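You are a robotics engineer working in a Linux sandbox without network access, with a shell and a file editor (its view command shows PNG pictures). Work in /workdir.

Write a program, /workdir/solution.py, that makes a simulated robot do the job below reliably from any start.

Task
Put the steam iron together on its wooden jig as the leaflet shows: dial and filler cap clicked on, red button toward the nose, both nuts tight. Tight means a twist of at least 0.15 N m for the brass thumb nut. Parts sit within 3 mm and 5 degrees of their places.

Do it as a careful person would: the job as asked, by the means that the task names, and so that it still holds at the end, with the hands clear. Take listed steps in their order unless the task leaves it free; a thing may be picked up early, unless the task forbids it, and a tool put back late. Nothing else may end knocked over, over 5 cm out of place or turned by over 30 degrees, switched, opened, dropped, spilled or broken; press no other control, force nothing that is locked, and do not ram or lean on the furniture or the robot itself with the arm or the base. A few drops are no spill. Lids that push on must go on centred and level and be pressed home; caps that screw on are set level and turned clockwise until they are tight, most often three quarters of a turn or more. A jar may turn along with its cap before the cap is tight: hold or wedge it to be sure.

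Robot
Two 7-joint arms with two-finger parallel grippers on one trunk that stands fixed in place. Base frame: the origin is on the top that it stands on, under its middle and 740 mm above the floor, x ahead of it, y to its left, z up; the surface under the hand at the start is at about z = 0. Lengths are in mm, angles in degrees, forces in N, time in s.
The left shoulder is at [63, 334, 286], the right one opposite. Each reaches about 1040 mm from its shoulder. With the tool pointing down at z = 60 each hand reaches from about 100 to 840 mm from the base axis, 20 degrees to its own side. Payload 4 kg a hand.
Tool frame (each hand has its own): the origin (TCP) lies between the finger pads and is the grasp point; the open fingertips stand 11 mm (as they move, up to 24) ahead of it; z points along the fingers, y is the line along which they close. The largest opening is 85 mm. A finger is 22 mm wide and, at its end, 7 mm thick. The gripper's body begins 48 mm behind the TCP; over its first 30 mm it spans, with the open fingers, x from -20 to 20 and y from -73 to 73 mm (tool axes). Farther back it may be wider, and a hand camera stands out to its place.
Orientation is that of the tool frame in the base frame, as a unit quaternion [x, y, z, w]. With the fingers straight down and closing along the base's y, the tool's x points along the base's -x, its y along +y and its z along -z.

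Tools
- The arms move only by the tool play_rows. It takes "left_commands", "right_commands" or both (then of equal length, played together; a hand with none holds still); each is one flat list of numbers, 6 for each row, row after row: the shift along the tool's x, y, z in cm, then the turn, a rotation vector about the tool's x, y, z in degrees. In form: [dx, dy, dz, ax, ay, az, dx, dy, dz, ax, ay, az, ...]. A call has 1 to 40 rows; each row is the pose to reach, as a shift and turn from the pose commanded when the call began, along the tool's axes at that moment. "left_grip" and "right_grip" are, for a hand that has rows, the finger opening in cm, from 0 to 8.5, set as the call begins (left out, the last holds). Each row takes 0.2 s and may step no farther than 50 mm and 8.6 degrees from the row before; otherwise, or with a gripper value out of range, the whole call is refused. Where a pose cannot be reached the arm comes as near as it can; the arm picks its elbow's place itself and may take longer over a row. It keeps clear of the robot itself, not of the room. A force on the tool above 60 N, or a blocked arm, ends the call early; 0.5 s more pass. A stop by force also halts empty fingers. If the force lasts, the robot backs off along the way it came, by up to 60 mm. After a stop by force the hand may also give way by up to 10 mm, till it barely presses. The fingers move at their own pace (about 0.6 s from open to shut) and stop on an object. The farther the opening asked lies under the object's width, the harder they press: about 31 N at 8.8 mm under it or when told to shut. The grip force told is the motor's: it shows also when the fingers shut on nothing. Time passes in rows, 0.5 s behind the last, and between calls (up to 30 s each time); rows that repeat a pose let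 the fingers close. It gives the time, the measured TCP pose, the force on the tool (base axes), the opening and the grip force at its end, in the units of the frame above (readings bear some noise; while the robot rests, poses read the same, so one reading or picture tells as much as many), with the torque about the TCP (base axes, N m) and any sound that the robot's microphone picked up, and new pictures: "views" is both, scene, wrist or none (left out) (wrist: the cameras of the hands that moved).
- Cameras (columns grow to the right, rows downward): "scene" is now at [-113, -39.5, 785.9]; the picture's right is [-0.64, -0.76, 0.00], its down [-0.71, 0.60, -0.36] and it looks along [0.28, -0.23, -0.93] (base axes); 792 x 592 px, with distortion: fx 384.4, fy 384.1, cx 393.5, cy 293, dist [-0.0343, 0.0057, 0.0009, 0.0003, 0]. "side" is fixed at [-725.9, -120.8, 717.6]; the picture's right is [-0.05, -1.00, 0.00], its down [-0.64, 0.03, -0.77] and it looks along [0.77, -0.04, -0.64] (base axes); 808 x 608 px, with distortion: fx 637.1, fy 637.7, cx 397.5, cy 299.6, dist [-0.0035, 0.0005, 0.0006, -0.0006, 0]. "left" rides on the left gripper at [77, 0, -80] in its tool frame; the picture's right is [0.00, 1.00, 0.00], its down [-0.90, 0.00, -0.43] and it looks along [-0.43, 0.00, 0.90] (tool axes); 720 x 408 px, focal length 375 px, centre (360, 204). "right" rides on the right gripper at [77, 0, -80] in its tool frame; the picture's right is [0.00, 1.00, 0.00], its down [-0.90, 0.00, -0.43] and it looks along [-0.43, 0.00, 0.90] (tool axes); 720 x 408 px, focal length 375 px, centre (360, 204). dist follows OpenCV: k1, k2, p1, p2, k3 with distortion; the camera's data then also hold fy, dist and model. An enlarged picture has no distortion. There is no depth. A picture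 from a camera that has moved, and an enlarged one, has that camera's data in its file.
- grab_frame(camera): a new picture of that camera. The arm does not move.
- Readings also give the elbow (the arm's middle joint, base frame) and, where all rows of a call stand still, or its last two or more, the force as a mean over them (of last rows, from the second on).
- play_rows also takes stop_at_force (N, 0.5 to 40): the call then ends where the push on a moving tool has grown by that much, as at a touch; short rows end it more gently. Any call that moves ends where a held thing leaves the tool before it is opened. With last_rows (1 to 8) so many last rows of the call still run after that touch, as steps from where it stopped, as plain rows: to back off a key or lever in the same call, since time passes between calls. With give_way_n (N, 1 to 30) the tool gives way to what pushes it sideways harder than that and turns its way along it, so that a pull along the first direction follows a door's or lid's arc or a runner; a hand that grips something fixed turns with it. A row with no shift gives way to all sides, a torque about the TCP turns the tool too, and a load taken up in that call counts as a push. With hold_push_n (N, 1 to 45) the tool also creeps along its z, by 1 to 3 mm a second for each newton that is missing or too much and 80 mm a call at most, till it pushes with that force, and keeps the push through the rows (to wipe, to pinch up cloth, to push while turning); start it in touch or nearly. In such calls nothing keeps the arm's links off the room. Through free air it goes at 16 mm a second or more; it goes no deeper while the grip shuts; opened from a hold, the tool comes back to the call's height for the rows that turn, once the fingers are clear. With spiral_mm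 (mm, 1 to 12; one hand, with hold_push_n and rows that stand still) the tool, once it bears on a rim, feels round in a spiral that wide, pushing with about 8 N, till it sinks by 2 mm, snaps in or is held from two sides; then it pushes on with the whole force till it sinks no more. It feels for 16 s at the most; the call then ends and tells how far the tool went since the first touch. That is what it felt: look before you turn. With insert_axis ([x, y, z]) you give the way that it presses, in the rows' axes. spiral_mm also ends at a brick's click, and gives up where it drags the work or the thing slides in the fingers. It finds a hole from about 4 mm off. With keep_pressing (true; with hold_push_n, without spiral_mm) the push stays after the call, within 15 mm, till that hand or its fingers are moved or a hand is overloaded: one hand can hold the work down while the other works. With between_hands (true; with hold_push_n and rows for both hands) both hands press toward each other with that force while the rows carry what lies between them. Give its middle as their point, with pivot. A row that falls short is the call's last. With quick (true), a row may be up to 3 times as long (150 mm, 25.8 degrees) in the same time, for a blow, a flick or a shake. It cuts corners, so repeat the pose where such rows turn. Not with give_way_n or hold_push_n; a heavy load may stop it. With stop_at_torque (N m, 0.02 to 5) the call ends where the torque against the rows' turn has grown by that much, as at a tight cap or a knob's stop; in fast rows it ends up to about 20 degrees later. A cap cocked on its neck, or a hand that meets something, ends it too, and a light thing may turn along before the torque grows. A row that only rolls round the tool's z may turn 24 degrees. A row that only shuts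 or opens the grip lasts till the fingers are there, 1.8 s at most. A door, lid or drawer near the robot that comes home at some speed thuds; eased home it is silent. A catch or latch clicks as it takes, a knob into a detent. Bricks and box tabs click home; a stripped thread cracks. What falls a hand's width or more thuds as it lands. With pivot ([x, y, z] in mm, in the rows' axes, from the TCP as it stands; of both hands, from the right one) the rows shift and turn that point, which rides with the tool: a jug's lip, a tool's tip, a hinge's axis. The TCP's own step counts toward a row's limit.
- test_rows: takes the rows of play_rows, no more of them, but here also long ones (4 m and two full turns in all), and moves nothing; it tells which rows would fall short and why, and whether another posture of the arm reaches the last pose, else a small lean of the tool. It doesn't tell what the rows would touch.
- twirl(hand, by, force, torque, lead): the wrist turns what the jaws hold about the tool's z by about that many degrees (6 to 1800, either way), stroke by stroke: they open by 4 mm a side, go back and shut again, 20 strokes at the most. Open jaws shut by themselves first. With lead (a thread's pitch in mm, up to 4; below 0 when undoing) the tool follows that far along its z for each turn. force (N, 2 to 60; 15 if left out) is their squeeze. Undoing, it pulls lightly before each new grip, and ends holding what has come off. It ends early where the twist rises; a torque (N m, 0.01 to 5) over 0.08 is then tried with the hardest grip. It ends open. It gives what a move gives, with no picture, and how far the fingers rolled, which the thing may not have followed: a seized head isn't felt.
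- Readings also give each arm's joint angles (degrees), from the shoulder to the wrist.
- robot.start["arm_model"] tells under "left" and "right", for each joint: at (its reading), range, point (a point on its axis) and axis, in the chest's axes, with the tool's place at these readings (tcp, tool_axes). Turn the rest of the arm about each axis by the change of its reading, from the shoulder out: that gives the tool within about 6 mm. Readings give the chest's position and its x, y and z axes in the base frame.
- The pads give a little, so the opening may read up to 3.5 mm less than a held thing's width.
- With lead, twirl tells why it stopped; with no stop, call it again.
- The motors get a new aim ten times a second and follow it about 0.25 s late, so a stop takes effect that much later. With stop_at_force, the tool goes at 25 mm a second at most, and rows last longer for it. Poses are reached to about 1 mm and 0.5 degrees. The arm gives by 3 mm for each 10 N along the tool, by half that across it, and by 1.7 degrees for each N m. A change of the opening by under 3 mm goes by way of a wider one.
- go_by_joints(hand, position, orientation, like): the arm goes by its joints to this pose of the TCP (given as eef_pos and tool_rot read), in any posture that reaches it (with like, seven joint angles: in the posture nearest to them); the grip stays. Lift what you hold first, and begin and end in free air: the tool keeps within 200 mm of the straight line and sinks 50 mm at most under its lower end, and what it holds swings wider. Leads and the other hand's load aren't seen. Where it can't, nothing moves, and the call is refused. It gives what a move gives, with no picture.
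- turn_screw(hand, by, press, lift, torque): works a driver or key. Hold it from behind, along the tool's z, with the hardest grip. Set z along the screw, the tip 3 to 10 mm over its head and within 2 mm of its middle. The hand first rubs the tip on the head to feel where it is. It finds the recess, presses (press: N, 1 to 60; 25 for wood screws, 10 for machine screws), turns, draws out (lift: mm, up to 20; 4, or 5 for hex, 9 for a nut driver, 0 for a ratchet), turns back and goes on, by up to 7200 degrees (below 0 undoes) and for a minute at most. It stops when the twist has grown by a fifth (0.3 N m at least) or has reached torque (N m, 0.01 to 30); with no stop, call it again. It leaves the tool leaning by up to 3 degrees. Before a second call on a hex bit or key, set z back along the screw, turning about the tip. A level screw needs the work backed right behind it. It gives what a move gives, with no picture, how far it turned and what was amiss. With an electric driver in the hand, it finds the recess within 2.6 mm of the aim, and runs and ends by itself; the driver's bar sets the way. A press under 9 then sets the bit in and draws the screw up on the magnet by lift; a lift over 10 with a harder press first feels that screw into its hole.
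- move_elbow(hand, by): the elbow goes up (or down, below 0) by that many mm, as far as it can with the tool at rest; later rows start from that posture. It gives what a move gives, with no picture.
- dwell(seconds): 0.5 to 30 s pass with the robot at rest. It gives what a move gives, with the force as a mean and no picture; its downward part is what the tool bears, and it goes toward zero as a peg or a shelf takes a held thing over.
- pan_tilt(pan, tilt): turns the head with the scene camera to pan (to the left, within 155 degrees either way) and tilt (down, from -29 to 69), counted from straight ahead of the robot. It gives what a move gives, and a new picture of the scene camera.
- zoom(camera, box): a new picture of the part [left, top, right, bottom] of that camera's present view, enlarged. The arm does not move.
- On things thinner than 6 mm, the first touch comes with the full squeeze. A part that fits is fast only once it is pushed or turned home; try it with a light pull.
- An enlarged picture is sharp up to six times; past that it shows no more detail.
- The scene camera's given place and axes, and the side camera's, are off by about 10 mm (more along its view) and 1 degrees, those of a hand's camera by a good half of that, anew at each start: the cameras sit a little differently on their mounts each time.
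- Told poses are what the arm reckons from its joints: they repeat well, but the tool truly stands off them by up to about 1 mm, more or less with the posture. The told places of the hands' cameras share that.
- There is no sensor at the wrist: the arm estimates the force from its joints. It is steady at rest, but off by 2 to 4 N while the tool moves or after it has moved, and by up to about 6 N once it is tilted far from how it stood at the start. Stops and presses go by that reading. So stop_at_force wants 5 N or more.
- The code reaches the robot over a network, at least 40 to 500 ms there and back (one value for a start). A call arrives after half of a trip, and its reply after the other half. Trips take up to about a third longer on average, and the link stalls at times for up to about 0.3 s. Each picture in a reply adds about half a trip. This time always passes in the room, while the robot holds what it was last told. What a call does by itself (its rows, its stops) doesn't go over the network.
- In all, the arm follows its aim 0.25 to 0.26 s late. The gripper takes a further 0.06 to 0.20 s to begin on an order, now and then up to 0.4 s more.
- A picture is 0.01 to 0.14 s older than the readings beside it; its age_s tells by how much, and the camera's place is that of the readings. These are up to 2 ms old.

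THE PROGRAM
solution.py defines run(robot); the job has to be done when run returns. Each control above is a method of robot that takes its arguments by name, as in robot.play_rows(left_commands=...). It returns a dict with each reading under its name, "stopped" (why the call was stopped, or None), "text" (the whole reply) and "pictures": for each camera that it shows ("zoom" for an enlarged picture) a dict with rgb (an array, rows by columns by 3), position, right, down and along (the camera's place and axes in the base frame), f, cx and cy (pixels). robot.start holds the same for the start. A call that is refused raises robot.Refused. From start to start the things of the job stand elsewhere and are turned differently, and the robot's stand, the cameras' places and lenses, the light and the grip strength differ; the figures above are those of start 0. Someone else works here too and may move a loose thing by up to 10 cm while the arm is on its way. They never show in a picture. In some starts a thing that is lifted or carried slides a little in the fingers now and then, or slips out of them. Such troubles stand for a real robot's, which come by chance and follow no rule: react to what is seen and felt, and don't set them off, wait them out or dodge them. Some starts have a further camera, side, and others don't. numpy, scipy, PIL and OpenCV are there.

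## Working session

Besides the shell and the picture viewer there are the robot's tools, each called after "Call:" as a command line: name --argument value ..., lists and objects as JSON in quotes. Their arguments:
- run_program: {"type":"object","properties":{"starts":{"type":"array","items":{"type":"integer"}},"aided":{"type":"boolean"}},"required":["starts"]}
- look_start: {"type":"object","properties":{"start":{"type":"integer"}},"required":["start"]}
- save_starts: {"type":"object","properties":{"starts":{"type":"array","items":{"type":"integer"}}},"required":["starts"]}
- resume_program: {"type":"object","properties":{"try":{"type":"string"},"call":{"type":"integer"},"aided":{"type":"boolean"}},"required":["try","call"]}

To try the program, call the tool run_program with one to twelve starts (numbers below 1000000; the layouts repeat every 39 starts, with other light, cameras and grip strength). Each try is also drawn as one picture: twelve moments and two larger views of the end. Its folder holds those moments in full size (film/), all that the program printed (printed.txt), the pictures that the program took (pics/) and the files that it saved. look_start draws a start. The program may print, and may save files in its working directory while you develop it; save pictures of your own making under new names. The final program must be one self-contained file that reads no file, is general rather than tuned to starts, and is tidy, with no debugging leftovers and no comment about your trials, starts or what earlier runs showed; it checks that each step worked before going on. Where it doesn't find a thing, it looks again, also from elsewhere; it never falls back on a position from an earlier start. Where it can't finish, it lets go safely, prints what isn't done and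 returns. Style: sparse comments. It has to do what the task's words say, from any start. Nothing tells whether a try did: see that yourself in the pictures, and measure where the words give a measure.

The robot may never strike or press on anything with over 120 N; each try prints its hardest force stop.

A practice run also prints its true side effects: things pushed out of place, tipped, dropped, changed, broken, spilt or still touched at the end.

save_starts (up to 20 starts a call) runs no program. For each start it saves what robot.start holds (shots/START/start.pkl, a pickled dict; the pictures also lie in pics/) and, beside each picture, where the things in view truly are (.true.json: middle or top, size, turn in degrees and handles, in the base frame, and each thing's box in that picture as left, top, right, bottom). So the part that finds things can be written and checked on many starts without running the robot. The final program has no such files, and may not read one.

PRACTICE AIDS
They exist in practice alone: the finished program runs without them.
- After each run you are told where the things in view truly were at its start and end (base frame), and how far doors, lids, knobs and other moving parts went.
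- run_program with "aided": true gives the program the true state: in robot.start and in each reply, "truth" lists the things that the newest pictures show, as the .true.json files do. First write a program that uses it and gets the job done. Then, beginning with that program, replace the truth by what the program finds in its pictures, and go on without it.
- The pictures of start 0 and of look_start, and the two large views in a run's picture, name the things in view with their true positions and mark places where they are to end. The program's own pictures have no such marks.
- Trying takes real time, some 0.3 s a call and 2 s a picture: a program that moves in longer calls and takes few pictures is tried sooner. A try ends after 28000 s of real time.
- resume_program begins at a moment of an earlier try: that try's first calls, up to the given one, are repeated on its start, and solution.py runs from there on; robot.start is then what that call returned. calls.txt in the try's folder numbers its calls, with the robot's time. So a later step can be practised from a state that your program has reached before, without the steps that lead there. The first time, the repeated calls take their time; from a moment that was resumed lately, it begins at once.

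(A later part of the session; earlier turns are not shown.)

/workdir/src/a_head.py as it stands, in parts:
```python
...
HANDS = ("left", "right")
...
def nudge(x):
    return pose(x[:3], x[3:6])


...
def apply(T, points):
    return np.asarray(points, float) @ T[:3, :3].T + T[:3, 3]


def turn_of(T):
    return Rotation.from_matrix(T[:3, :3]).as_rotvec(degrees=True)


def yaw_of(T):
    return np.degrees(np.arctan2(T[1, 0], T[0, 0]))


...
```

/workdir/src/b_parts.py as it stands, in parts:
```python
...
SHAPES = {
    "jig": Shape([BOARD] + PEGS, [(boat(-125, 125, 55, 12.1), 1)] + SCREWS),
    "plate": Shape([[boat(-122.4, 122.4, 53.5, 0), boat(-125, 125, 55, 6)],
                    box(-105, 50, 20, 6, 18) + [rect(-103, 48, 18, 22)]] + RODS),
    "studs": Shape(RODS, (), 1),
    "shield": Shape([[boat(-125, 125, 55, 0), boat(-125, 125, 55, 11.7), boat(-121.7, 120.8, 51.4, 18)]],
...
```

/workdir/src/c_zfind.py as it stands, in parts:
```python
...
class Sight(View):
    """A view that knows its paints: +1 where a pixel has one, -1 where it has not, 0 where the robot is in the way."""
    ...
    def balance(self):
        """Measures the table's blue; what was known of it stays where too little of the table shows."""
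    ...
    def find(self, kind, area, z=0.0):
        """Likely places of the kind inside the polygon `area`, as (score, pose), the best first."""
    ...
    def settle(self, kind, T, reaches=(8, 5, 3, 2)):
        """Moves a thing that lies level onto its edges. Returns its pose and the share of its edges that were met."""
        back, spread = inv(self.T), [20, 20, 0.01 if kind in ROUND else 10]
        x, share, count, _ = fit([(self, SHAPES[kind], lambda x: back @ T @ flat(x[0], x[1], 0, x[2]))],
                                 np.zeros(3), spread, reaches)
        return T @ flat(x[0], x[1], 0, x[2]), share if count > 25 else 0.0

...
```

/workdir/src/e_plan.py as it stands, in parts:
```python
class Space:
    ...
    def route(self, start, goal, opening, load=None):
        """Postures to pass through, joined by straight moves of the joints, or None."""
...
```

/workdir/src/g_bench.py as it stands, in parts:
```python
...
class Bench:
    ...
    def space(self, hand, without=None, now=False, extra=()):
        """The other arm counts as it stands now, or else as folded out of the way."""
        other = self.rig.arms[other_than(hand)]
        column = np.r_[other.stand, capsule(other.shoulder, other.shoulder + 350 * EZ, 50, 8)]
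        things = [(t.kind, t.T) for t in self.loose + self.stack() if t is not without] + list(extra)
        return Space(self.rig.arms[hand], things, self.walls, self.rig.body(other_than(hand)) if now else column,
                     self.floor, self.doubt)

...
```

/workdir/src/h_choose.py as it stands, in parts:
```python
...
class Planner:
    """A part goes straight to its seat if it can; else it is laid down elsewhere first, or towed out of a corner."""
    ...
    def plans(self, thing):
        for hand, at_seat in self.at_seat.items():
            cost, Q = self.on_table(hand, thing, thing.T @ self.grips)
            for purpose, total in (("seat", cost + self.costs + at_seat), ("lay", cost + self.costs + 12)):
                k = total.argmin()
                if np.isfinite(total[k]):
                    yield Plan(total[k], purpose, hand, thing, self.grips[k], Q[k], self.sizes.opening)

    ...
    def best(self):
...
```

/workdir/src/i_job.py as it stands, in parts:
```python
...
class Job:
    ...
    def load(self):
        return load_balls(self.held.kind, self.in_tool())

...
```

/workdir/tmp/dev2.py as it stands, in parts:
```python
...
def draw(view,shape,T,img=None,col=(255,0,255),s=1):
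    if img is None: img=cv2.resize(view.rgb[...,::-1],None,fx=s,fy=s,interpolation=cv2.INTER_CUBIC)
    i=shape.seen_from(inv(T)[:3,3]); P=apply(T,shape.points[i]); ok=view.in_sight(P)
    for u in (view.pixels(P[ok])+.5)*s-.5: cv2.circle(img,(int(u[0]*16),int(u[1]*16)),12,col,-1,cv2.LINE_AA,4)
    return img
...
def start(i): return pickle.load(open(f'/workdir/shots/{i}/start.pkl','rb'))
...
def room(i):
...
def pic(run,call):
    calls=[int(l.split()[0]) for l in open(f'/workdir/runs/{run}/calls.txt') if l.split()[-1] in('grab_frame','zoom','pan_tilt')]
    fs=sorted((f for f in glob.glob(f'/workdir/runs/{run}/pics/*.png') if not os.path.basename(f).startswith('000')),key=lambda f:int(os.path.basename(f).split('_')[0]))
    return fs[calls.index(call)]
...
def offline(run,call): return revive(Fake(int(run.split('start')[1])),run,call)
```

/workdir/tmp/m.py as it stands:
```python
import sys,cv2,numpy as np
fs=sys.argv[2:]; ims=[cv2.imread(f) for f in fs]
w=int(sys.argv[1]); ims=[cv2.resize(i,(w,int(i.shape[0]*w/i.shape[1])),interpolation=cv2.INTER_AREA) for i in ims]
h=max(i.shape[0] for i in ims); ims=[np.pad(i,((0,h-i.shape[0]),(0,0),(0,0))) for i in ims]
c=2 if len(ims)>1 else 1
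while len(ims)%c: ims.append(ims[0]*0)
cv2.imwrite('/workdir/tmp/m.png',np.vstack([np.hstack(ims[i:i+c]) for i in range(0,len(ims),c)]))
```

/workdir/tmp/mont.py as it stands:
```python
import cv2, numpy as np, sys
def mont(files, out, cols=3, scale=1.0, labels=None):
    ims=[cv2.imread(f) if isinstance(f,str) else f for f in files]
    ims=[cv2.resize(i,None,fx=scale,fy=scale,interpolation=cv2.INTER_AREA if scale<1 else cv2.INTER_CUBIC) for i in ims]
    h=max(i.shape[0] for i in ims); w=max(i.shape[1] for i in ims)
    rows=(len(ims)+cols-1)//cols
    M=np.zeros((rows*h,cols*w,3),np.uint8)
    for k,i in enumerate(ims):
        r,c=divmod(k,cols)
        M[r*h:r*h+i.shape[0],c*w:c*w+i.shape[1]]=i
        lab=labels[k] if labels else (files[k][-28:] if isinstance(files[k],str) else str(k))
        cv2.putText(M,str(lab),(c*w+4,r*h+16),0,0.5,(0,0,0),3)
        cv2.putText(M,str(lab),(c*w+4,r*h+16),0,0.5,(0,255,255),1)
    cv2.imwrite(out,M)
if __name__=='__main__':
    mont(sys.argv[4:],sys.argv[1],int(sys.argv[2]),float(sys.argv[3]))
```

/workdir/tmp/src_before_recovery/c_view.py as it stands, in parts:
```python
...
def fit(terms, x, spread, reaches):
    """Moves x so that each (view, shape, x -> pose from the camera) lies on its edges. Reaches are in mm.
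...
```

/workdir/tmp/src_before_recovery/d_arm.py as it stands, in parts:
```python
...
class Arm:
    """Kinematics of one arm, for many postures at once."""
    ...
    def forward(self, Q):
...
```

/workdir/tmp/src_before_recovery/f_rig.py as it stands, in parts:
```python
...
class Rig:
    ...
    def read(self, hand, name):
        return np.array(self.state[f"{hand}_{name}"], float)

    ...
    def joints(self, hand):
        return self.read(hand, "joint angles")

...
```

View /workdir/tmp/m.png

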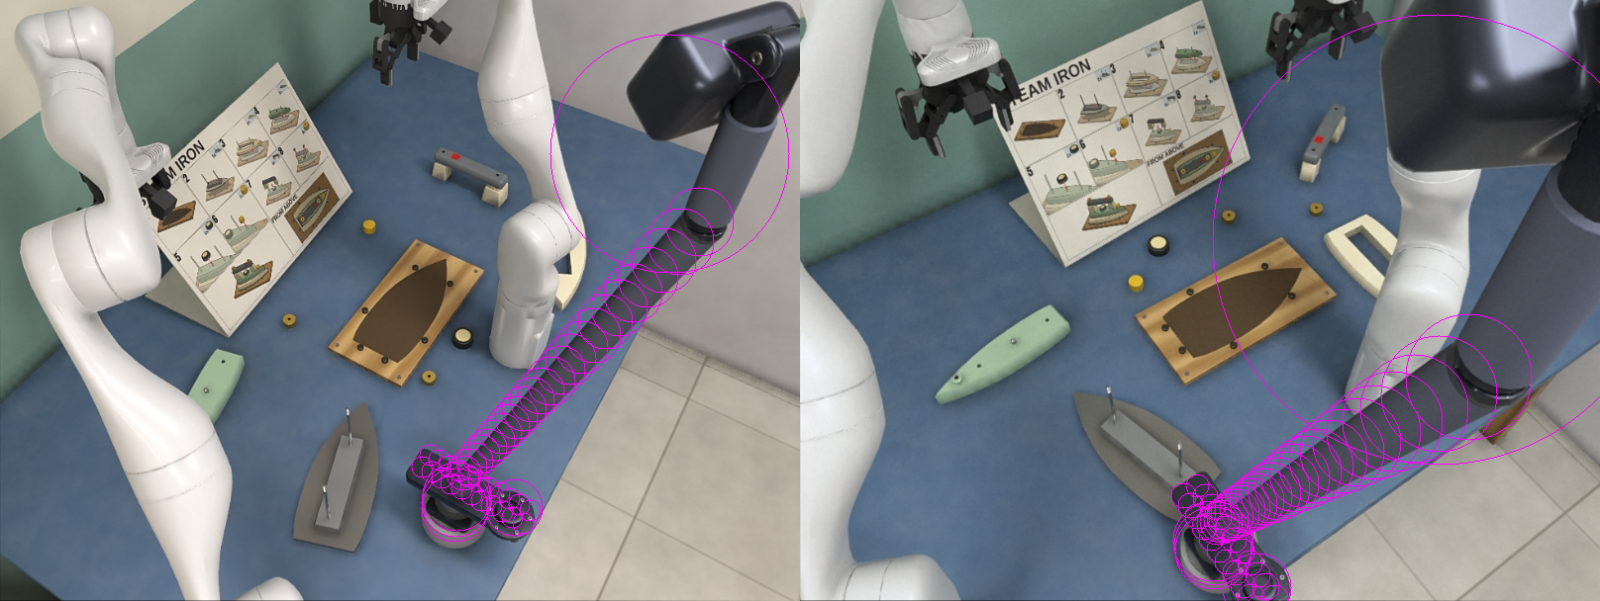

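```bash
cd /workdir && for s in 39 42 45 46 50 52 54 58 69 70 72 74; do f=runs/023_start$s/pics/000_side.json; [ -f $f ] && python -c "
import json;d=json.load(open('$f'));print($s,$s%39,[round(x) for x in d['position']],d['along'])" || echo $s none; done; ls runs/023_start72/pics | tail -5
```

```text
39 0 [-902, -141, 1066] [0.7135, -0.005, -0.7006]
42 3 [-70, -172, 951] [0.3102, 0.4398, -0.8428]
45 6 [-230, 380, 700] [0.5402, -0.5949, -0.5952]
46 7 [-396, 611, 884] [0.5016, -0.6161, -0.6073]
50 11 [-221, -242, 716] [0.7242, 0.1372, -0.6758]
52 13 [38, -916, 792] [0.2839, 0.6498, -0.7051]
54 15 [1130, -370, 855] [-0.563, 0.2929, -0.7728]
58 19 [-370, 378, 1135] [0.4529, -0.4556, -0.7663]
69 30 [-254, -348, 653] [0.7846, 0.307, -0.5387]
70 31 [-199, -168, 696] [0.72, 0.1879, -0.6681]
72 33 [1125, -586, 734] [-0.582, 0.4759, -0.6594]
74 35 [-33, -428, 836] [0.5058, 0.3978, -0.7654]
405_scene.png
406_zoom.json
406_zoom.png
407_zoom.json
407_zoom.png
```

View /workdir/runs/023_start72/film.png

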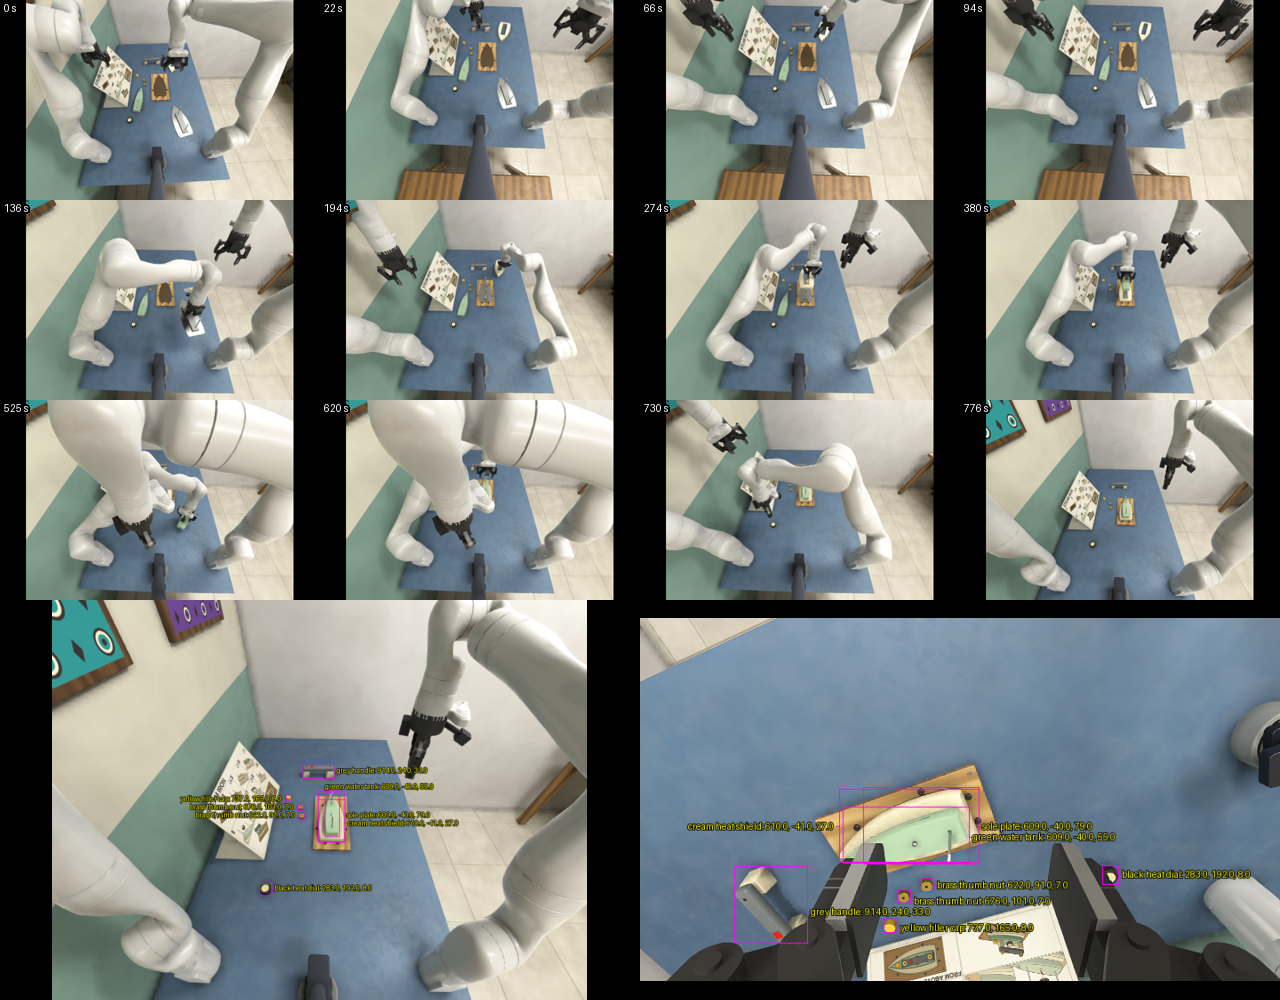

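```bash
cd /workdir && cat > tmp/t24.py <<'E'
exec(open('/workdir/tmp/dev2.py').read())
for run in sorted(glob.glob('/workdir/runs/023_*'))+sorted(glob.glob('/workdir/runs/01[0-4]_*')):
    ks=sorted(int(os.path.basename(f)[1:-4]) for f in glob.glob(run+'/k*.pkl'))
    if not ks: continue
    d=pickle.load(open(f'{run}/k{ks[0]}.pkl','rb'))['bench']; J=d['jig']
    A=apply(inv(J),np.c_[d['area'],np.zeros(4)])[:,:2]
    xs=np.sort(A[:,0]); ys=np.sort(A[:,1])
    W={tuple((n@J[:3,:3]).round()[:2].astype(int).tolist()):round(float(n@J[:3,3]-o)) for n,o in d['walls']}
    print(os.path.basename(run),'x',xs.round(),'y',ys.round(),'wall+y',W.get((0,-1)),'+x',W.get((-1,0)),'sh',[round(float(apply(inv(J),[(63,s*334,0)])[0,1])) for s in(1,-1)])
E
python tmp/t24.py; sed -n '/def table_points/,/^    def /p' src/c_zfind.py
```

```text
023_start39 x [-713. -711.  691.  693.] y [-370. -367.  483.  486.] wall+y 472 +x 679 sh [-300, 173]
023_start42 x [-713. -711.  695.  696.] y [-374. -372.  482.  484.] wall+y 470 +x 683 sh [-245, -243]
023_start45 x [-713. -712.  691.  691.] y [-372. -371.  483.  484.] wall+y 470 +x 678 sh [-248, -249]
023_start46 x [-718. -717.  685.  686.] y [-373. -371.  486.  487.] wall+y 474 +x 673 sh [-200, -198]
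023_start50 x [-713. -712.  689.  689.] y [-369. -368.  482.  483.] wall+y 470 +x 676 sh [375, -293]
023_start52 x [-715. -714.  692.  693.] y [-372. -370.  481.  483.] wall+y 469 +x 680 sh [-248, -249]
023_start54 x [-713. -713.  687.  687.] y [-369. -369.  481.  482.] wall+y 468 +x 674 sh [374, -294]
023_start58 x [-718. -716.  686.  688.] y [-374. -370.  483.  486.] wall+y 472 +x 674 sh [-200, -199]
023_start69 x [-713. -713.  686.  686.] y [-369. -369.  482.  482.] wall+y 469 +x 673 sh [374, -294]
023_start70 x [-711. -711.  685.  686.] y [-369. -369.  482.  482.] wall+y 469 +x 673 sh [373, -295]
023_start72 x [-978. -974.  727.  732.] y [-380. -371.  497.  506.] wall+y 488 +x 716 sh [375, -293]
023_start74 x [-713. -712.  687.  687.] y [-369. -369.  482.  483.] wall+y 469 +x 674 sh [375, -293]
013_start21 x [-714. -713.  686.  686.] y [-371. -370.  481.  482.] wall+y 467 +x 671 sh [372, -296]
013_start28 x [-717. -715.  686.  687.] y [-374. -372.  481.  483.] wall+y 467 +x 671 sh [-245, -247]
013_start3 x [-710. -709.  696.  697.] y [-376. -374.  481.  483.] wall+y 467 +x 682 sh [-248, -245]
013_start5 x [-724. -719.  720.  725.] y [-387. -379.  485.  493.] wall+y 474 +x 708 sh [374, -294]
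014_start1 x [-992. -992.  688.  689.] y [-371. -369.  480.  481.] wall+y 465 +x 674 sh [372, -296]
014_start15 x [-995. -995.  689.  689.] y [-370. -370.  481.  482.] wall+y 466 +x 674 sh [372, -296]
014_start17 x [-708. -707.  695.  696.] y [-374. -372.  483.  485.] wall+y 469 +x 681 sh [-249, -248]
014_start19 x [-717. -717.  688.  688.] y [-374. -373.  481.  482.] wall+y 466 +x 673 sh [-195, -196]
014_start20 x [-717. -716.  690.  690.] y [-373. -372.  482.  483.] wall+y 468 +x 675 sh [-245, -245]
014_start27 x [-715. -714.  694.  695.] y [-373. -371.  483.  485.] wall+y 469 +x 679 sh [-246, -248]
014_start30 x [-713. -712.  684.  684.] y [-369. -369.  482.  482.] wall+y 467 +x 669 sh [376, -292]
014_start31 x [-714. -713.  686.  687.] y [-371. -370.  482.  483.] wall+y 467 +x 671 sh [373, -295]
014_start33 x [-722. -719.  716.  720.] y [-383. -378.  481.  487.] wall+y 469 +x 703 sh [373, -295]
014_start4 x [-715. -714.  693.  694.] y [-371. -369.  483.  484.] wall+y 468 +x 678 sh [-198, -199]
014_start5 x [-724. -719.  721.  725.] y [-387. -379.  485.  493.] wall+y 474 +x 708 sh [374, -294]
014_start8 x [-713. -711.  690.  692.] y [-372. -369.  483.  485.] wall+y 469 +x 676 sh [-245, -246]
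    def table_points(self):
        mask = cv2.morphologyEx((self.paint("table") > 0).astype(np.uint8), cv2.MORPH_OPEN, np.ones((5, 5)))
        _, labels, stats, _ = cv2.connectedComponentsWithStats(mask)
        mask = (mask > 0) & (stats[labels, 4] > 2500)
        return self.on_plane(np.argwhere(mask[::3, ::3])[:, ::-1] * 3, 0)[:, :2]

    def rate(self, kind, places, z):
```

```bash
cd /workdir && grep -H "\] head" runs/023_*/log.txt runs/01[34]_start{5,33}/log.txt 2>/dev/null | sed 's/runs.//; s/.log.txt//'; head -12 runs/023_start72/log.txt | cut -c1-250
```

```text
023_start39:[60] head [ 5.9  19.81 -1.26] [ 1.06 -0.13  0.37] 0.82
023_start42:[55] head [-3.39 -4.7  -3.6 ] [-0.25  0.28  0.66] 0.95
023_start45:[55] head [ 0.95 10.13 23.43] [ 0.38 -0.65  0.43] 0.96
023_start46:[49] head [ 4.01 -3.03  8.22] [0.12 0.05 0.1 ] 0.94
023_start50:[45] head [ -8.94   0.28 -15.92] [-0.5   0.8  -0.65] 0.94
023_start52:[50] head [ 17.43 -10.75  -1.44] [-0.61  0.46  0.47] 0.96
023_start54:[44] head [-3.33 -2.69  1.37] [0.79 0.69 0.58] 0.94
023_start58:[51] head [  0.43  -2.88 -13.15] [-0.97 -0.16 -0.11] 0.93
023_start69:[45] head [-2.97 -8.43  3.02] [-0.48  0.61  0.32] 0.93
023_start70:[45] head [-8.03 -3.38  0.17] [-0.19 -0.54  0.04] 0.97
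023_start72:[48] head [ 5.18 34.28  4.88] [ 0.94 -0.46 -0.47] 0.79
023_start74:[45] head [  1.43  -2.24 -17.32] [-0.47 -0.03 -1.13] 0.94
013_start5:[45] head [ 4.1  37.82 17.65] [ 1.61 -0.7  -0.99] 0.79
014_start5:[45] head [ 4.64 37.7  17.52] [ 1.6  -0.73 -1.02] 0.78
014_start33:[44] head [ 3.11 27.85  0.64] [0.74 0.77 1.44] 0.79
[9] note scene ji(637,-48,-1|0.74) le(641,315,-2|0.58) MISSING plate shield tank dial cap handle nut
[25] calibrated left 5 [ -0.14  -5.29 -17.92  -0.5   -0.57   0.22] [612.05 -40.42] 0.05 0.89 [0.29 0.23 0.08 0.04 0.04 0.03 0.04 0.04 0.03]
[44] calibrated right 5 [-2.42  2.66  0.58 -0.62 -0.05  0.03] [609.66 -40.52] 0.03 0.95 [0.17 0.18 0.06 0.03 0.03 0.02 0.04 0.03 0.03]
[48] head [ 5.18 34.28  4.88] [ 0.94 -0.46 -0.47] 0.79
[52] note scene ca(745,167|0.55) di(276,189|0.69) ha(929,25,94|0.58) le(606,318,0|0.61) nu(679,102|0.79) nu(622,91|0.72) pl(269,-173,14|0.78) sh(902,-191,167|0.67) ta(462,132,-8|0.70) 
[54] note scene ca(745,167|0.55) di(277,187|0.72) ha(929,25,94|0.57) le(607,314,-0|0.62) nu(679,102|0.76) nu(618,90|0.72) pl(273,-170,14|0.78) sh(897,-188,167|0.73) ta(459,130,-8|0.71) 
[55] KEEP step plate
[55] plan plate seat left 1.3 [ 68.  37.  -0.  75.   0.  68. -82.] None
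[61] note left ca(745,167|0.54) di(277,187|0.70) ha(929,25,94|0.57) le(607,314,-0|0.61) nu(679,102|0.74) nu(618,90|0.70) pl(280,-172,14|0.74) sh(897,-188,167|0.70) ta(459,130,-8|0.69) 
[61] plan plate seat left 0.3 [ 67.  37.  -0.  74.   0.  69. -82.] None
[64]   close look [0.1  0.06] 0.87
      TRUE [278.0, -171.0] 14.0 0 [0.0, 134.0] est [ 280.5  -171.77    0.  ] 14.6 0.0
```

```bash
cd /workdir && cat > tmp/t25.py <<'E'
exec(open('/workdir/tmp/dev2.py').read())
ims=[]
for run,c,k in (('023_start72',48,55),('023_start39',60,None),('014_start5',45,None),('014_start33',44,None),('023_start70',45,None),('023_start45',55,None)):
    k=k or min(int(os.path.basename(f)[1:-4]) for f in glob.glob(f'/workdir/runs/{run}/k*.pkl'))
    d=pickle.load(open(f'/workdir/runs/{run}/k{k}.pkl','rb')); J=d['bench']['jig']; lens=d['rig']['lens']['scene']
    s=Sight(load(pic(run,c))); told=s.T.copy()
    ims.append(draw(s,SHAPES['jig'],inv(told@lens)@J)); cv2.imwrite(f'/workdir/tmp/s{len(ims)-1}.png',ims[-1])
    area=d['bench']['area']
    s.camera='scene'; s.balance()
    hits=[(score,*s.settle('jig',T,(10,6,4,3))) for score,T in s.find('jig',area)]
    place=max(hits,key=lambda h:h[0]*h[2])[1]; print(run,len(hits),(inv(J)@place)[:3,3],yaw_of(inv(J)@place).round(1))
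    first=inv(told)@J@inv(place)@told
    for name,f0,st,reaches in [('as is',first,np.zeros(6),(10,7,5,3,2,2)),('wide',first,np.zeros(6),(20,14,10,7,5,3,2,2))]+[('z%d'%z,first,np.r_[0,0,z,0,0,0],(7,5,3,2,2)) for z in (-25,25)]:
        x,sh,n,se=fit([(s,SHAPES['jig'],lambda x: inv(told@f0@nudge(x))@J)],st,[20,20,20,1,1,1],reaches)
        L=f0@nudge(x); print('   ',name,round(sh,2),n,L[:3,3],turn_of(L),se)
E
python tmp/t25.py; python tmp/m.py 700 tmp/s0.png tmp/s1.png tmp/s2.png tmp/s4.png
```

```text
023_start72 2 [22.49 -4.68  0.  ] -0.9
    as is 0.79 699 [ 5.19 34.28  4.88] [ 0.94 -0.47 -0.47] [2.   1.1  0.73 0.06 0.12 0.08]
    wide 0.95 699 [2.64 2.9  6.77] [-0.6  -0.34 -0.5 ] [1.73 1.04 0.65 0.06 0.1  0.07]
    z-25 0.79 699 [ 5.13 34.26  4.84] [ 0.94 -0.46 -0.47] [2.   1.1  0.73 0.06 0.12 0.08]
    z25 0.79 699 [ 5.16 34.34  4.92] [ 0.94 -0.46 -0.47] [2.   1.1  0.73 0.06 0.12 0.08]
023_start39 1 [-2.35  5.64  0.  ] 0.4
    as is 0.76 708 [ 5.85 19.78 -1.26] [ 1.05 -0.12  0.37] [3.1  2.96 0.62 0.21 0.22 0.05]
    wide 0.76 708 [ 5.85 19.78 -1.26] [ 1.05 -0.12  0.37] [3.1  2.96 0.62 0.21 0.22 0.05]
    z-25 0.76 708 [ 5.76 19.89 -1.3 ] [ 1.06 -0.12  0.37] [3.09 2.96 0.62 0.21 0.22 0.05]
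    z25 0.76 708 [ 5.92 19.72 -1.24] [ 1.05 -0.13  0.37] [3.09 2.96 0.62 0.21 0.22 0.05]
014_start5 2 [11.79 -9.88  0.  ] -1.6
    as is 0.78 699 [ 4.63 37.7  17.53] [ 1.6  -0.73 -1.02] [1.91 1.04 0.71 0.06 0.11 0.08]
    wide 0.91 699 [ 2.71  4.96 19.67] [-0.02 -0.65 -1.02] [1.69 1.   0.63 0.06 0.1  0.07]
    z-25 0.79 699 [ 4.67 37.65 17.48] [ 1.6  -0.73 -1.02] [1.91 1.04 0.71 0.06 0.11 0.08]
    z25 0.78 699 [ 4.62 37.76 17.58] [ 1.61 -0.73 -1.02] [1.91 1.04 0.71 0.06 0.11 0.08]
014_start33 2 [19.11 18.86  0.  ] 1.7
    as is 0.79 699 [ 3.1  27.85  0.64] [0.74 0.77 1.44] [2.03 1.14 0.73 0.06 0.12 0.08]
    wide 0.95 699 [ 0.46 -3.63  2.54] [-0.8   0.93  1.39] [1.78 1.07 0.65 0.06 0.1  0.07]
    z-25 0.79 699 [ 3.08 27.8   0.59] [0.74 0.78 1.44] [2.03 1.14 0.73 0.06 0.12 0.08]
    z25 0.79 699 [ 3.1  27.88  0.67] [0.74 0.77 1.44] [2.03 1.14 0.73 0.06 0.12 0.08]
023_start70 2 [ -0.74 -17.87   0.  ] -0.3
    as is 0.97 699 [-8.03 -3.38  0.17] [-0.19 -0.54  0.04] [1.76 1.07 0.66 0.06 0.1  0.07]
    wide 0.97 699 [-8.03 -3.37  0.18] [-0.19 -0.54  0.04] [1.76 1.07 0.66 0.06 0.1  0.07]
    z-25 0.97 699 [-7.99 -3.45  0.12] [-0.2  -0.54  0.04] [1.76 1.07 0.66 0.06 0.1  0.07]
    z25 0.97 699 [-8.06 -3.34  0.21] [-0.19 -0.54  0.04] [1.76 1.07 0.66 0.06 0.1  0.07]
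023_start45 2 [5.93 4.74 0.  ] 0.5
    as is 0.96 704 [ 0.94 10.13 23.44] [ 0.38 -0.65  0.43] [1.81 1.84 0.58 0.12 0.12 0.04]
    wide 0.96 704 [ 0.94 10.13 23.43] [ 0.38 -0.65  0.43] [1.81 1.84 0.58 0.12 0.12 0.04]
    z-25 0.63 703 [16.44 38.64 13.38] [ 2.05 -1.47  0.82] [2.72 2.83 1.33 0.18 0.17 0.05]
    z25 0.96 704 [ 0.92 10.2  23.47] [ 0.38 -0.64  0.43] [1.81 1.84 0.58 0.12 0.12 0.04]
```

View /workdir/tmp/m.png

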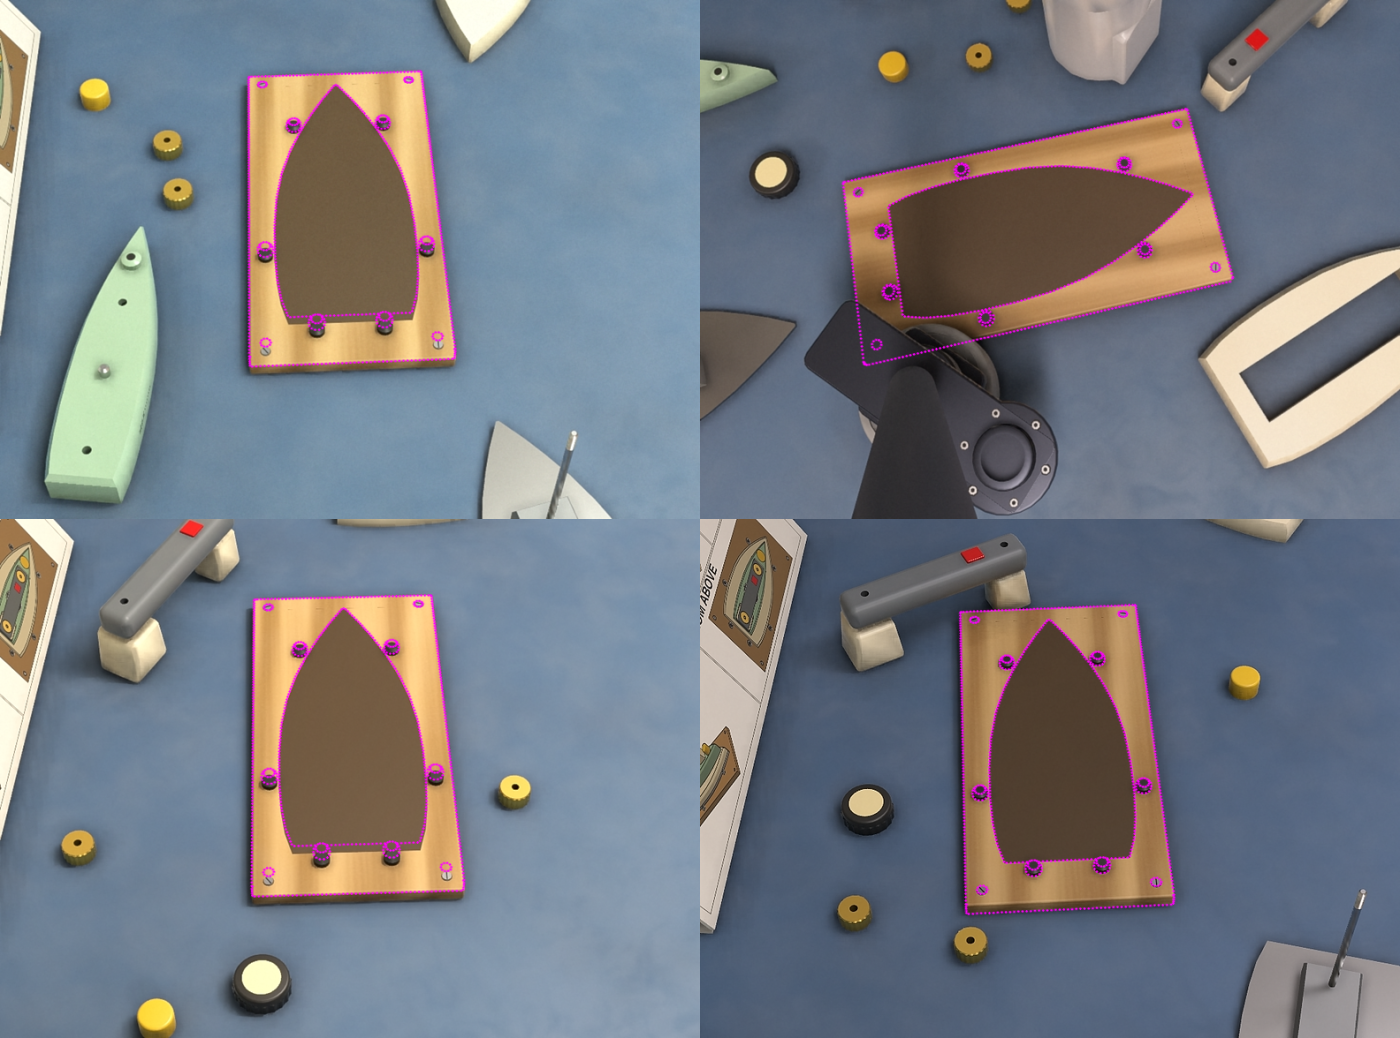

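```bash
cd /workdir && cat > tmp/t22.py <<'E'
exec(open('/workdir/tmp/dev2.py').read())
for c in sorted(int(os.path.basename(f)[1:-4]) for f in glob.glob('/workdir/runs/023_start72/k*.pkl'))[-5:]:
    j=offline('023_start72',c); b=j.bench; r=j.rig
    q=r.joints('left'); P,A,T=r.arms['left'].forward(q); e,a=P[0,3],A[0,3]
    print(c,q,'elbow',e.round(),a.round(2),'told',r.state['left_elbow'],[round(e[1]+abs(a[1])*d+rr,1) for d,rr in((25,50),(40,46),(30,46))], round(e[1]+abs(a[1])*68+46*np.sqrt(1-a[1]**2),1))
E
python tmp/t22.py; python - <<'E'
exec(open('/workdir/tmp/dev2.py').read())
s=start(33); a=Arm(s['arm_model']['left'],np.array(s['chest position'])); print(a.forward(np.zeros(7))[0][0]); print(a.limits)
E
ls runs/023_start72/pics/*scene.png | head -20
```

```text
303 [ 34.   50.5  -4.2  45.5   3.5  84.3 143. ] elbow [332. 153. 554.] [ 0.6   0.8  -0.06] told [332.0, 153.0, 554.0] [np.float64(223.2), np.float64(231.2), np.float64(223.2)] 235.2
339 [123.6  -5.3  -9.1  96.2  -4.   93.4 145.1] elbow [ 87. 360. 705.] [ 0.74 -0.68  0.01] told [87.0, 359.9, 705.0] [np.float64(427.2), np.float64(433.4), np.float64(426.6)] 440.2
368 [115.2  -5.5  -5.4 110.9  -1.8  81.  145.6] elbow [ 82. 365. 705.] [ 0.86 -0.51  0.01] told [82.0, 364.9, 705.0] [np.float64(427.6), np.float64(431.2), np.float64(426.1)] 439.0
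371 [126.8  -4.9 -22.   96.4  -1.8  95.1 146.8] elbow [ 88. 357. 705.] [ 0.52 -0.85  0.03] told [88.0, 356.8, 705.2] [np.float64(428.7), np.float64(437.5), np.float64(428.9)] 439.3
373 [125.7  -4.8 -21.   95.4  -2.   95.7 147. ] elbow [ 86. 357. 705.] [ 0.55 -0.83  0.03] told [87.0, 357.1, 704.9] [np.float64(428.0), np.float64(436.6), np.float64(428.2)] 439.3
[[  59.9   330.1   157.4 ]
 [  59.85  335.45  285.7 ]
 [  59.85  341.87  496.16]
 [  59.89  335.5   706.5 ]
 [  59.85  329.05  914.91]
 [  59.95  328.88 1020.82]
 [  59.89  328.76 1188.22]]
[[-175.  175.]
 [-126.  126.]
 [-175.  175.]
 [   2.  145.]
 [-175.  175.]
 [-117.  117.]
 [-175.  175.]]
runs/023_start72/pics/000_scene.png
runs/023_start72/pics/001_scene.png
runs/023_start72/pics/002_scene.png
runs/023_start72/pics/011_scene.png
runs/023_start72/pics/059_scene.png
runs/023_start72/pics/061_scene.png
runs/023_start72/pics/066_scene.png
runs/023_start72/pics/068_scene.png
runs/023_start72/pics/401_scene.png
runs/023_start72/pics/405_scene.png
```

View /workdir/runs/023_start72/pics/000_side.png

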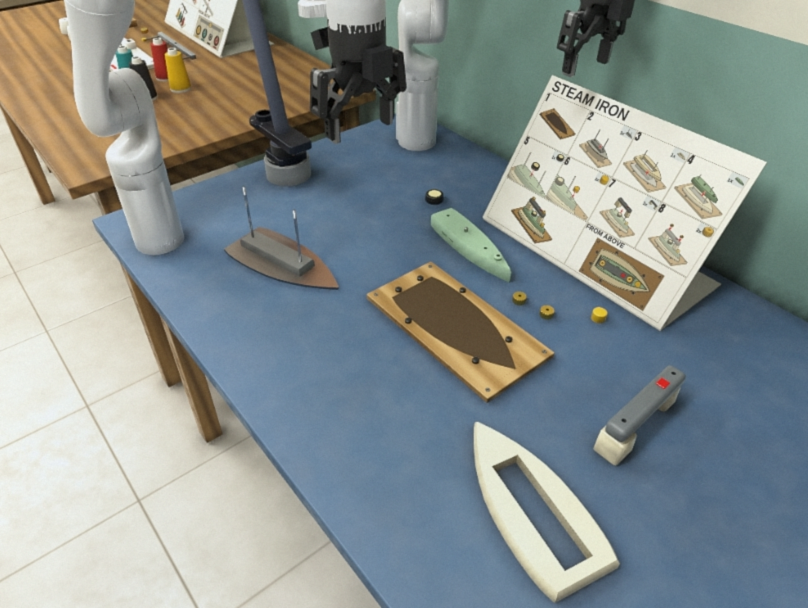

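```bash
cd /workdir && grep -v "TRUE\|note\|held\|inspect\|stage\|line up" runs/023_start39/log.txt | cut -c1-170 | head -60; cat tmp/t9.sh; cat tmp/t9.py | head -60; cat tmp/t12.py
```

```text
[32] calibrated left 5 [ 3.91 -2.64 -9.1   0.14 -0.18  0.21] [  -1.16 -154.05] -134.97 0.94 [0.18 0.4  0.07 0.07 0.03 0.03 0.05 0.04 0.03]
[34]   posture off right [-8.47  0.16 -8.8  -0.11  0.34 -0.23 -0.34]
[49]   posture off right [-10.92   0.16 -10.23  -0.37  -0.44  -0.02   0.64]
[50]   posture off right [-7.21  0.22 -7.15  0.   -0.14 -0.12  0.14]
[54]   posture off right [-12.21   0.39 -11.66  -0.3   -0.61   0.01   0.85]
[56] calibrated right 5 [-2.56  3.47 -6.11 -0.3  -0.5   0.66] [   0.2  -155.77] -134.98 0.9 [0.2  0.33 0.07 0.05 0.03 0.03 0.05 0.04 0.04]
[60] head [ 5.9  19.81 -1.26] [ 1.06 -0.13  0.37] 0.82
[69] KEEP step plate
[69] plan plate seat left 3.6 [ 54.   1.  -0. 128.   0.  51.  73.] None
[72]   posture off left [-7.94  0.46 -8.34 -0.25  0.49 -0.02 -0.63]
[74] plan plate seat left 4.3 [-17.  10. -77. 127.  13.  52.  58.] None
[78] plan plate seat left 3.5 [ 53.   1.  -0. 128.   0.  51.  73.] None
[80]   posture off left [-12.33   0.35 -12.33  -0.43   0.19  -0.01   0.16]
[82] plan plate seat left 4.2 [-17.  10. -77. 127.  13.  52.  58.] None
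[86] plan plate seat left 3.5 [ 53.   1.  -0. 128.   0.  51.  73.] None
[88]   posture off left [-11.67   0.35 -12.03  -0.33   0.39  -0.01  -0.48]
[90] plan plate seat left 4.2 [-17.  10. -77. 127.  13.  52.  58.] None
[94] plan plate seat left 3.5 [ 53.   1.  -0. 128.   0.  51.  73.] None
[96]   posture off left [-13.56   0.37 -14.03  -0.36   0.59  -0.11  -0.79]
[98] plan plate seat left 4.2 [-17.  10. -77. 127.  13.  52.  58.] None
[102] plan plate seat left 3.5 [ 53.   1.  -0. 128.   0.  51.  73.] None
[104]   posture off left [-16.71   0.54 -17.03  -0.42   0.69  -0.11  -0.75]
[106] plan plate seat left 4.2 [-17.  10. -77. 127.  13.  52.  58.] None
[110] plan plate seat left 3.5 [ 53.   1.  -0. 128.   0.  51.  73.] None
[112]   posture off left [-11.78   0.32 -12.14  -0.21   0.59  -0.11  -0.77]
[114] plan plate seat left 4.2 [-17.  10. -77. 127.  13.  52.  58.] None
[118] plan plate seat left 3.5 [ 53.   1.  -0. 128.   0.  51.  73.] None
[120]   posture off left [-10.86   0.24 -11.03  -0.23   0.29  -0.11  -0.39]
[122] plan plate seat left 4.2 [-17.  10. -77. 127.  13.  52.  58.] None
Setback: the plate could not be approached.
[127] KEEP step plate
[127] plan plate seat left 3.7 [ 53.   1.  -0. 128.   0.  51.  73.] None
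[131] plan plate seat left 4.3 [-17.  10. -77. 127.  13.  52.  58.] None
[135] plan plate seat left 3.6 [-17.  10. -77. 127.  13.  52.  58.] None
[138]   close look [0.56 0.06] 0.87
[153] KEEP insert
[157]  > play_rows {'stop_at_force': 7} t 310.6 [   7.8 -146.3   43.5] F [ 0.8 -1.4 -5.8] w 40.0 40.0 | row 9: FORCE;  |  / row 9: FORCE; 
[161] verify plate 0.86 [ 0.51 -0.17  1.4 ] 0.1 0.29
[161] KEEP step shield
[161] plan shield seat left 4.7 [134.  58.  35.  45. -29.  90.   7.] None
Setback: there is no way for the left arm.
[162] KEEP step shield
[162] plan shield seat left 4.7 [134.  58.  35.  45. -29.  90.   7.] None
Setback: there is no way for the left arm.
[163] KEEP step shield
[163] plan shield seat left 4.7 [134.  58.  35.  45. -29.  90.   7.] None
Setback: there is no way for the left arm.
[164] KEEP step shield
[164] plan shield seat left 4.7 [134.  58.  35.  45. -29.  90.   7.] None
Setback: there is no way for the left arm.
[165] KEEP step shield
[165] plan shield seat left 4.7 [134.  58.  35.  45. -29.  90.   7.] None
Setback: there is no way for the left arm.
Not done: shield, tank, dial, cap, handle, nut 1, nut 2.
cd /workdir; export OMP_NUM_THREADS=1; (python tmp/t9.py $(seq 0 2 38) > tmp/a.txt 2>&1 &  python tmp/t9.py $(seq 1 2 38) > tmp/b.txt 2>&1; wait); cat tmp/a.txt tmp/b.txt | sort -n | python -c "
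import sys,re
for l in sys.stdin:
    w=l.split(); r=[x for x in w[1:] if not re.fullmatch(r'\w\w:[LR]\d|\ds',x)]
    if r: print(w[0],*r,end=' | ')"
exec(open('/workdir/tmp/dev2.py').read())
class Fake:
    class Refused(Exception): pass
    def __init__(s,i): s.start=start(i)
def mk(i):
    s,arms,things,J,walls=room(i)
    rig=Rig(Fake(i)); b=Bench(rig); rig.calibrated=set(HANDS); b.floor=0; b.doubt=10
    b.jig=J; b.loose=[Thing(k,T) for k,T in things]
    b.table=np.array([apply(J,(x,y,0))[:2] for x in np.linspace(-710,690,40) for y in np.linspace(-370,480,30)])
    class S: table_points=lambda s:np.zeros((0,2))
    b.measure_table(S())
    return rig,b
if __name__=='__main__':
  for i in map(int,sys.argv[1:]) if len(sys.argv)>1 else range(39):
    rig,b=mk(i); t0=time.time(); out=[]
    for name in SEATS:
        o=''
        try:
            P=Planner(b,name)
            for it in range(4):
                p=P.best(); o+=f'{p.purpose[0] if p.purpose!="seat" else ""}{p.hand[0].upper()}{p.cost:.0f}'
                if p.purpose=='seat': break
                if p.purpose=='tow': p.thing.T=shifted(p.thing.T,p.shift); o+=f'[{lean_of(p.grip@np.diag([1,-1,-1,1])):.0f}]>'
                else:
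                    b.loose.remove(p.thing); T,q=P.resting_place(p.hand,inv(p.grip)); b.loose.append(Thing(P.kind,T)); o+='>'
            b.loose.remove(p.thing)
        except Trouble as e:
            o+='FAIL '+str(e); t=[t for t in b.loose if t.kind==kind_of(name)]
            if t: o+=f'@{t[0].T[:2,3]}{yaw_of(t[0].T):.0f}'; b.loose.remove(t[0])
        b.mounted[name]=inv(b.jig)@b.seat(name); out.append(name[:2]+':'+o)
    print(i,' '.join(out),f'{time.time()-t0:.0f}s',flush=True)
exec(open('/workdir/tmp/t9.py').read().split("if __name__")[0])
def cases(i):
    rig,b=mk(i); rng=np.random.default_rng(i); out=[]
    goals={h:[] for h in HANDS}
    for name in SEATS:
        P=Planner(b,name)
        for t in b.loose:
            if t.kind==P.kind:
                for p in P.plans(t): goals[p.hand].append(p.posture)
        b.mounted[name]=inv(b.jig)@b.seat(name)
    b.mounted={}
    for h in HANDS:
        sp=b.space(h)
        Q=np.array([(turn,lean,0,80-lean,0,100,rng.uniform(-150,150)) for turn in range(-165,166,15) for lean in(-25,-10,10)])
        Q=Q[sp.room(Q,85)>10]
        V=b.viewpoints(h,b.jig[:3,3],(280,350))[1]
        G=goals[h]+list(V[rng.permutation(len(V))[:4]])
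        for g in G:
            out.append((h,Q[rng.integers(len(Q))],g))
            out.append((h,G[rng.integers(len(G))],g))
    return b,out
if __name__=='__main__':
    n=f=0; T=0; hops=0
    for i in map(int,sys.argv[1:]):
        b,C=cases(i); bad=[]
        for h,s,g in C:
            t=time.time(); w=b.space(h).route(s,g,60); T+=time.time()-t; n+=1
            if w is None: f+=1; bad.append(f'{h[0]}{s[0]:.0f}>{g[0]:.0f}')
            else: hops+=len(w)
        if bad: print(i,len(bad),'/',len(C),*bad[:6])
    print(n,f,T/n,hops/(n-f))
```

```bash
cd /workdir && cat > tmp/t26.py <<'E'
exec(open('/workdir/tmp/dev2.py').read())
j=offline('023_start39',162); b=j.bench; r=j.rig
for h in HANDS: print(h,r.joints(h))
P=Planner(b,'shield'); t=[t for t in b.loose if t.kind=='shield'][0]; print(t.T[:3,3],yaw_of(t.T))
for p in P.plans(t):
    t0=time.time(); w=b.space(p.hand).route(r.joints(p.hand),p.posture,54); w2=b.space(p.hand,now=True).route(r.joints(p.hand),p.posture,54)
    print(p.purpose,p.hand,round(p.cost,1),p.posture.round(),b.space(p.hand).room(p.posture[None],54),b.space(p.hand,now=True).room(p.posture[None],54),None if w is None else len(w),None if w2 is None else len(w2),round(time.time()-t0,1))
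print({h:P.at_seat[h].min() for h in HANDS})
p=P.best(); arm=r.arms['left']; way=b.space('left').route(r.joints('left'),p.posture,54); print(way)
E
python tmp/t26.py
```

```text
left [94.2 26.8 -2.9 86.2  1.4 67.  37.4]
right [ 15.2 -10.1   0.3  90.1  -0.1  99.9   6.9]
[-256.71 -222.57    0.  ] -116.64953261511221
seat left 4.7 [134.  58.  35.  45. -29.  89.   7.] [16.07] [16.07] None None 7.9
lay left 16.1 [134.  58.  35.  45. -29.  89.   7.] [16.07] [16.07] None None 7.5
seat right 4.9 [153.  19.   4. 114. -10.  48. 101.] [116.41] [27.75] 2 7 5.5
lay right 13.5 [156.  19.  -0. 113.   0.  48.  87.] [123.05] [28.98] 2 7 6.3
{'left': np.float64(0.2173685919451474), 'right': np.float64(2.676068988245562)}
None
```

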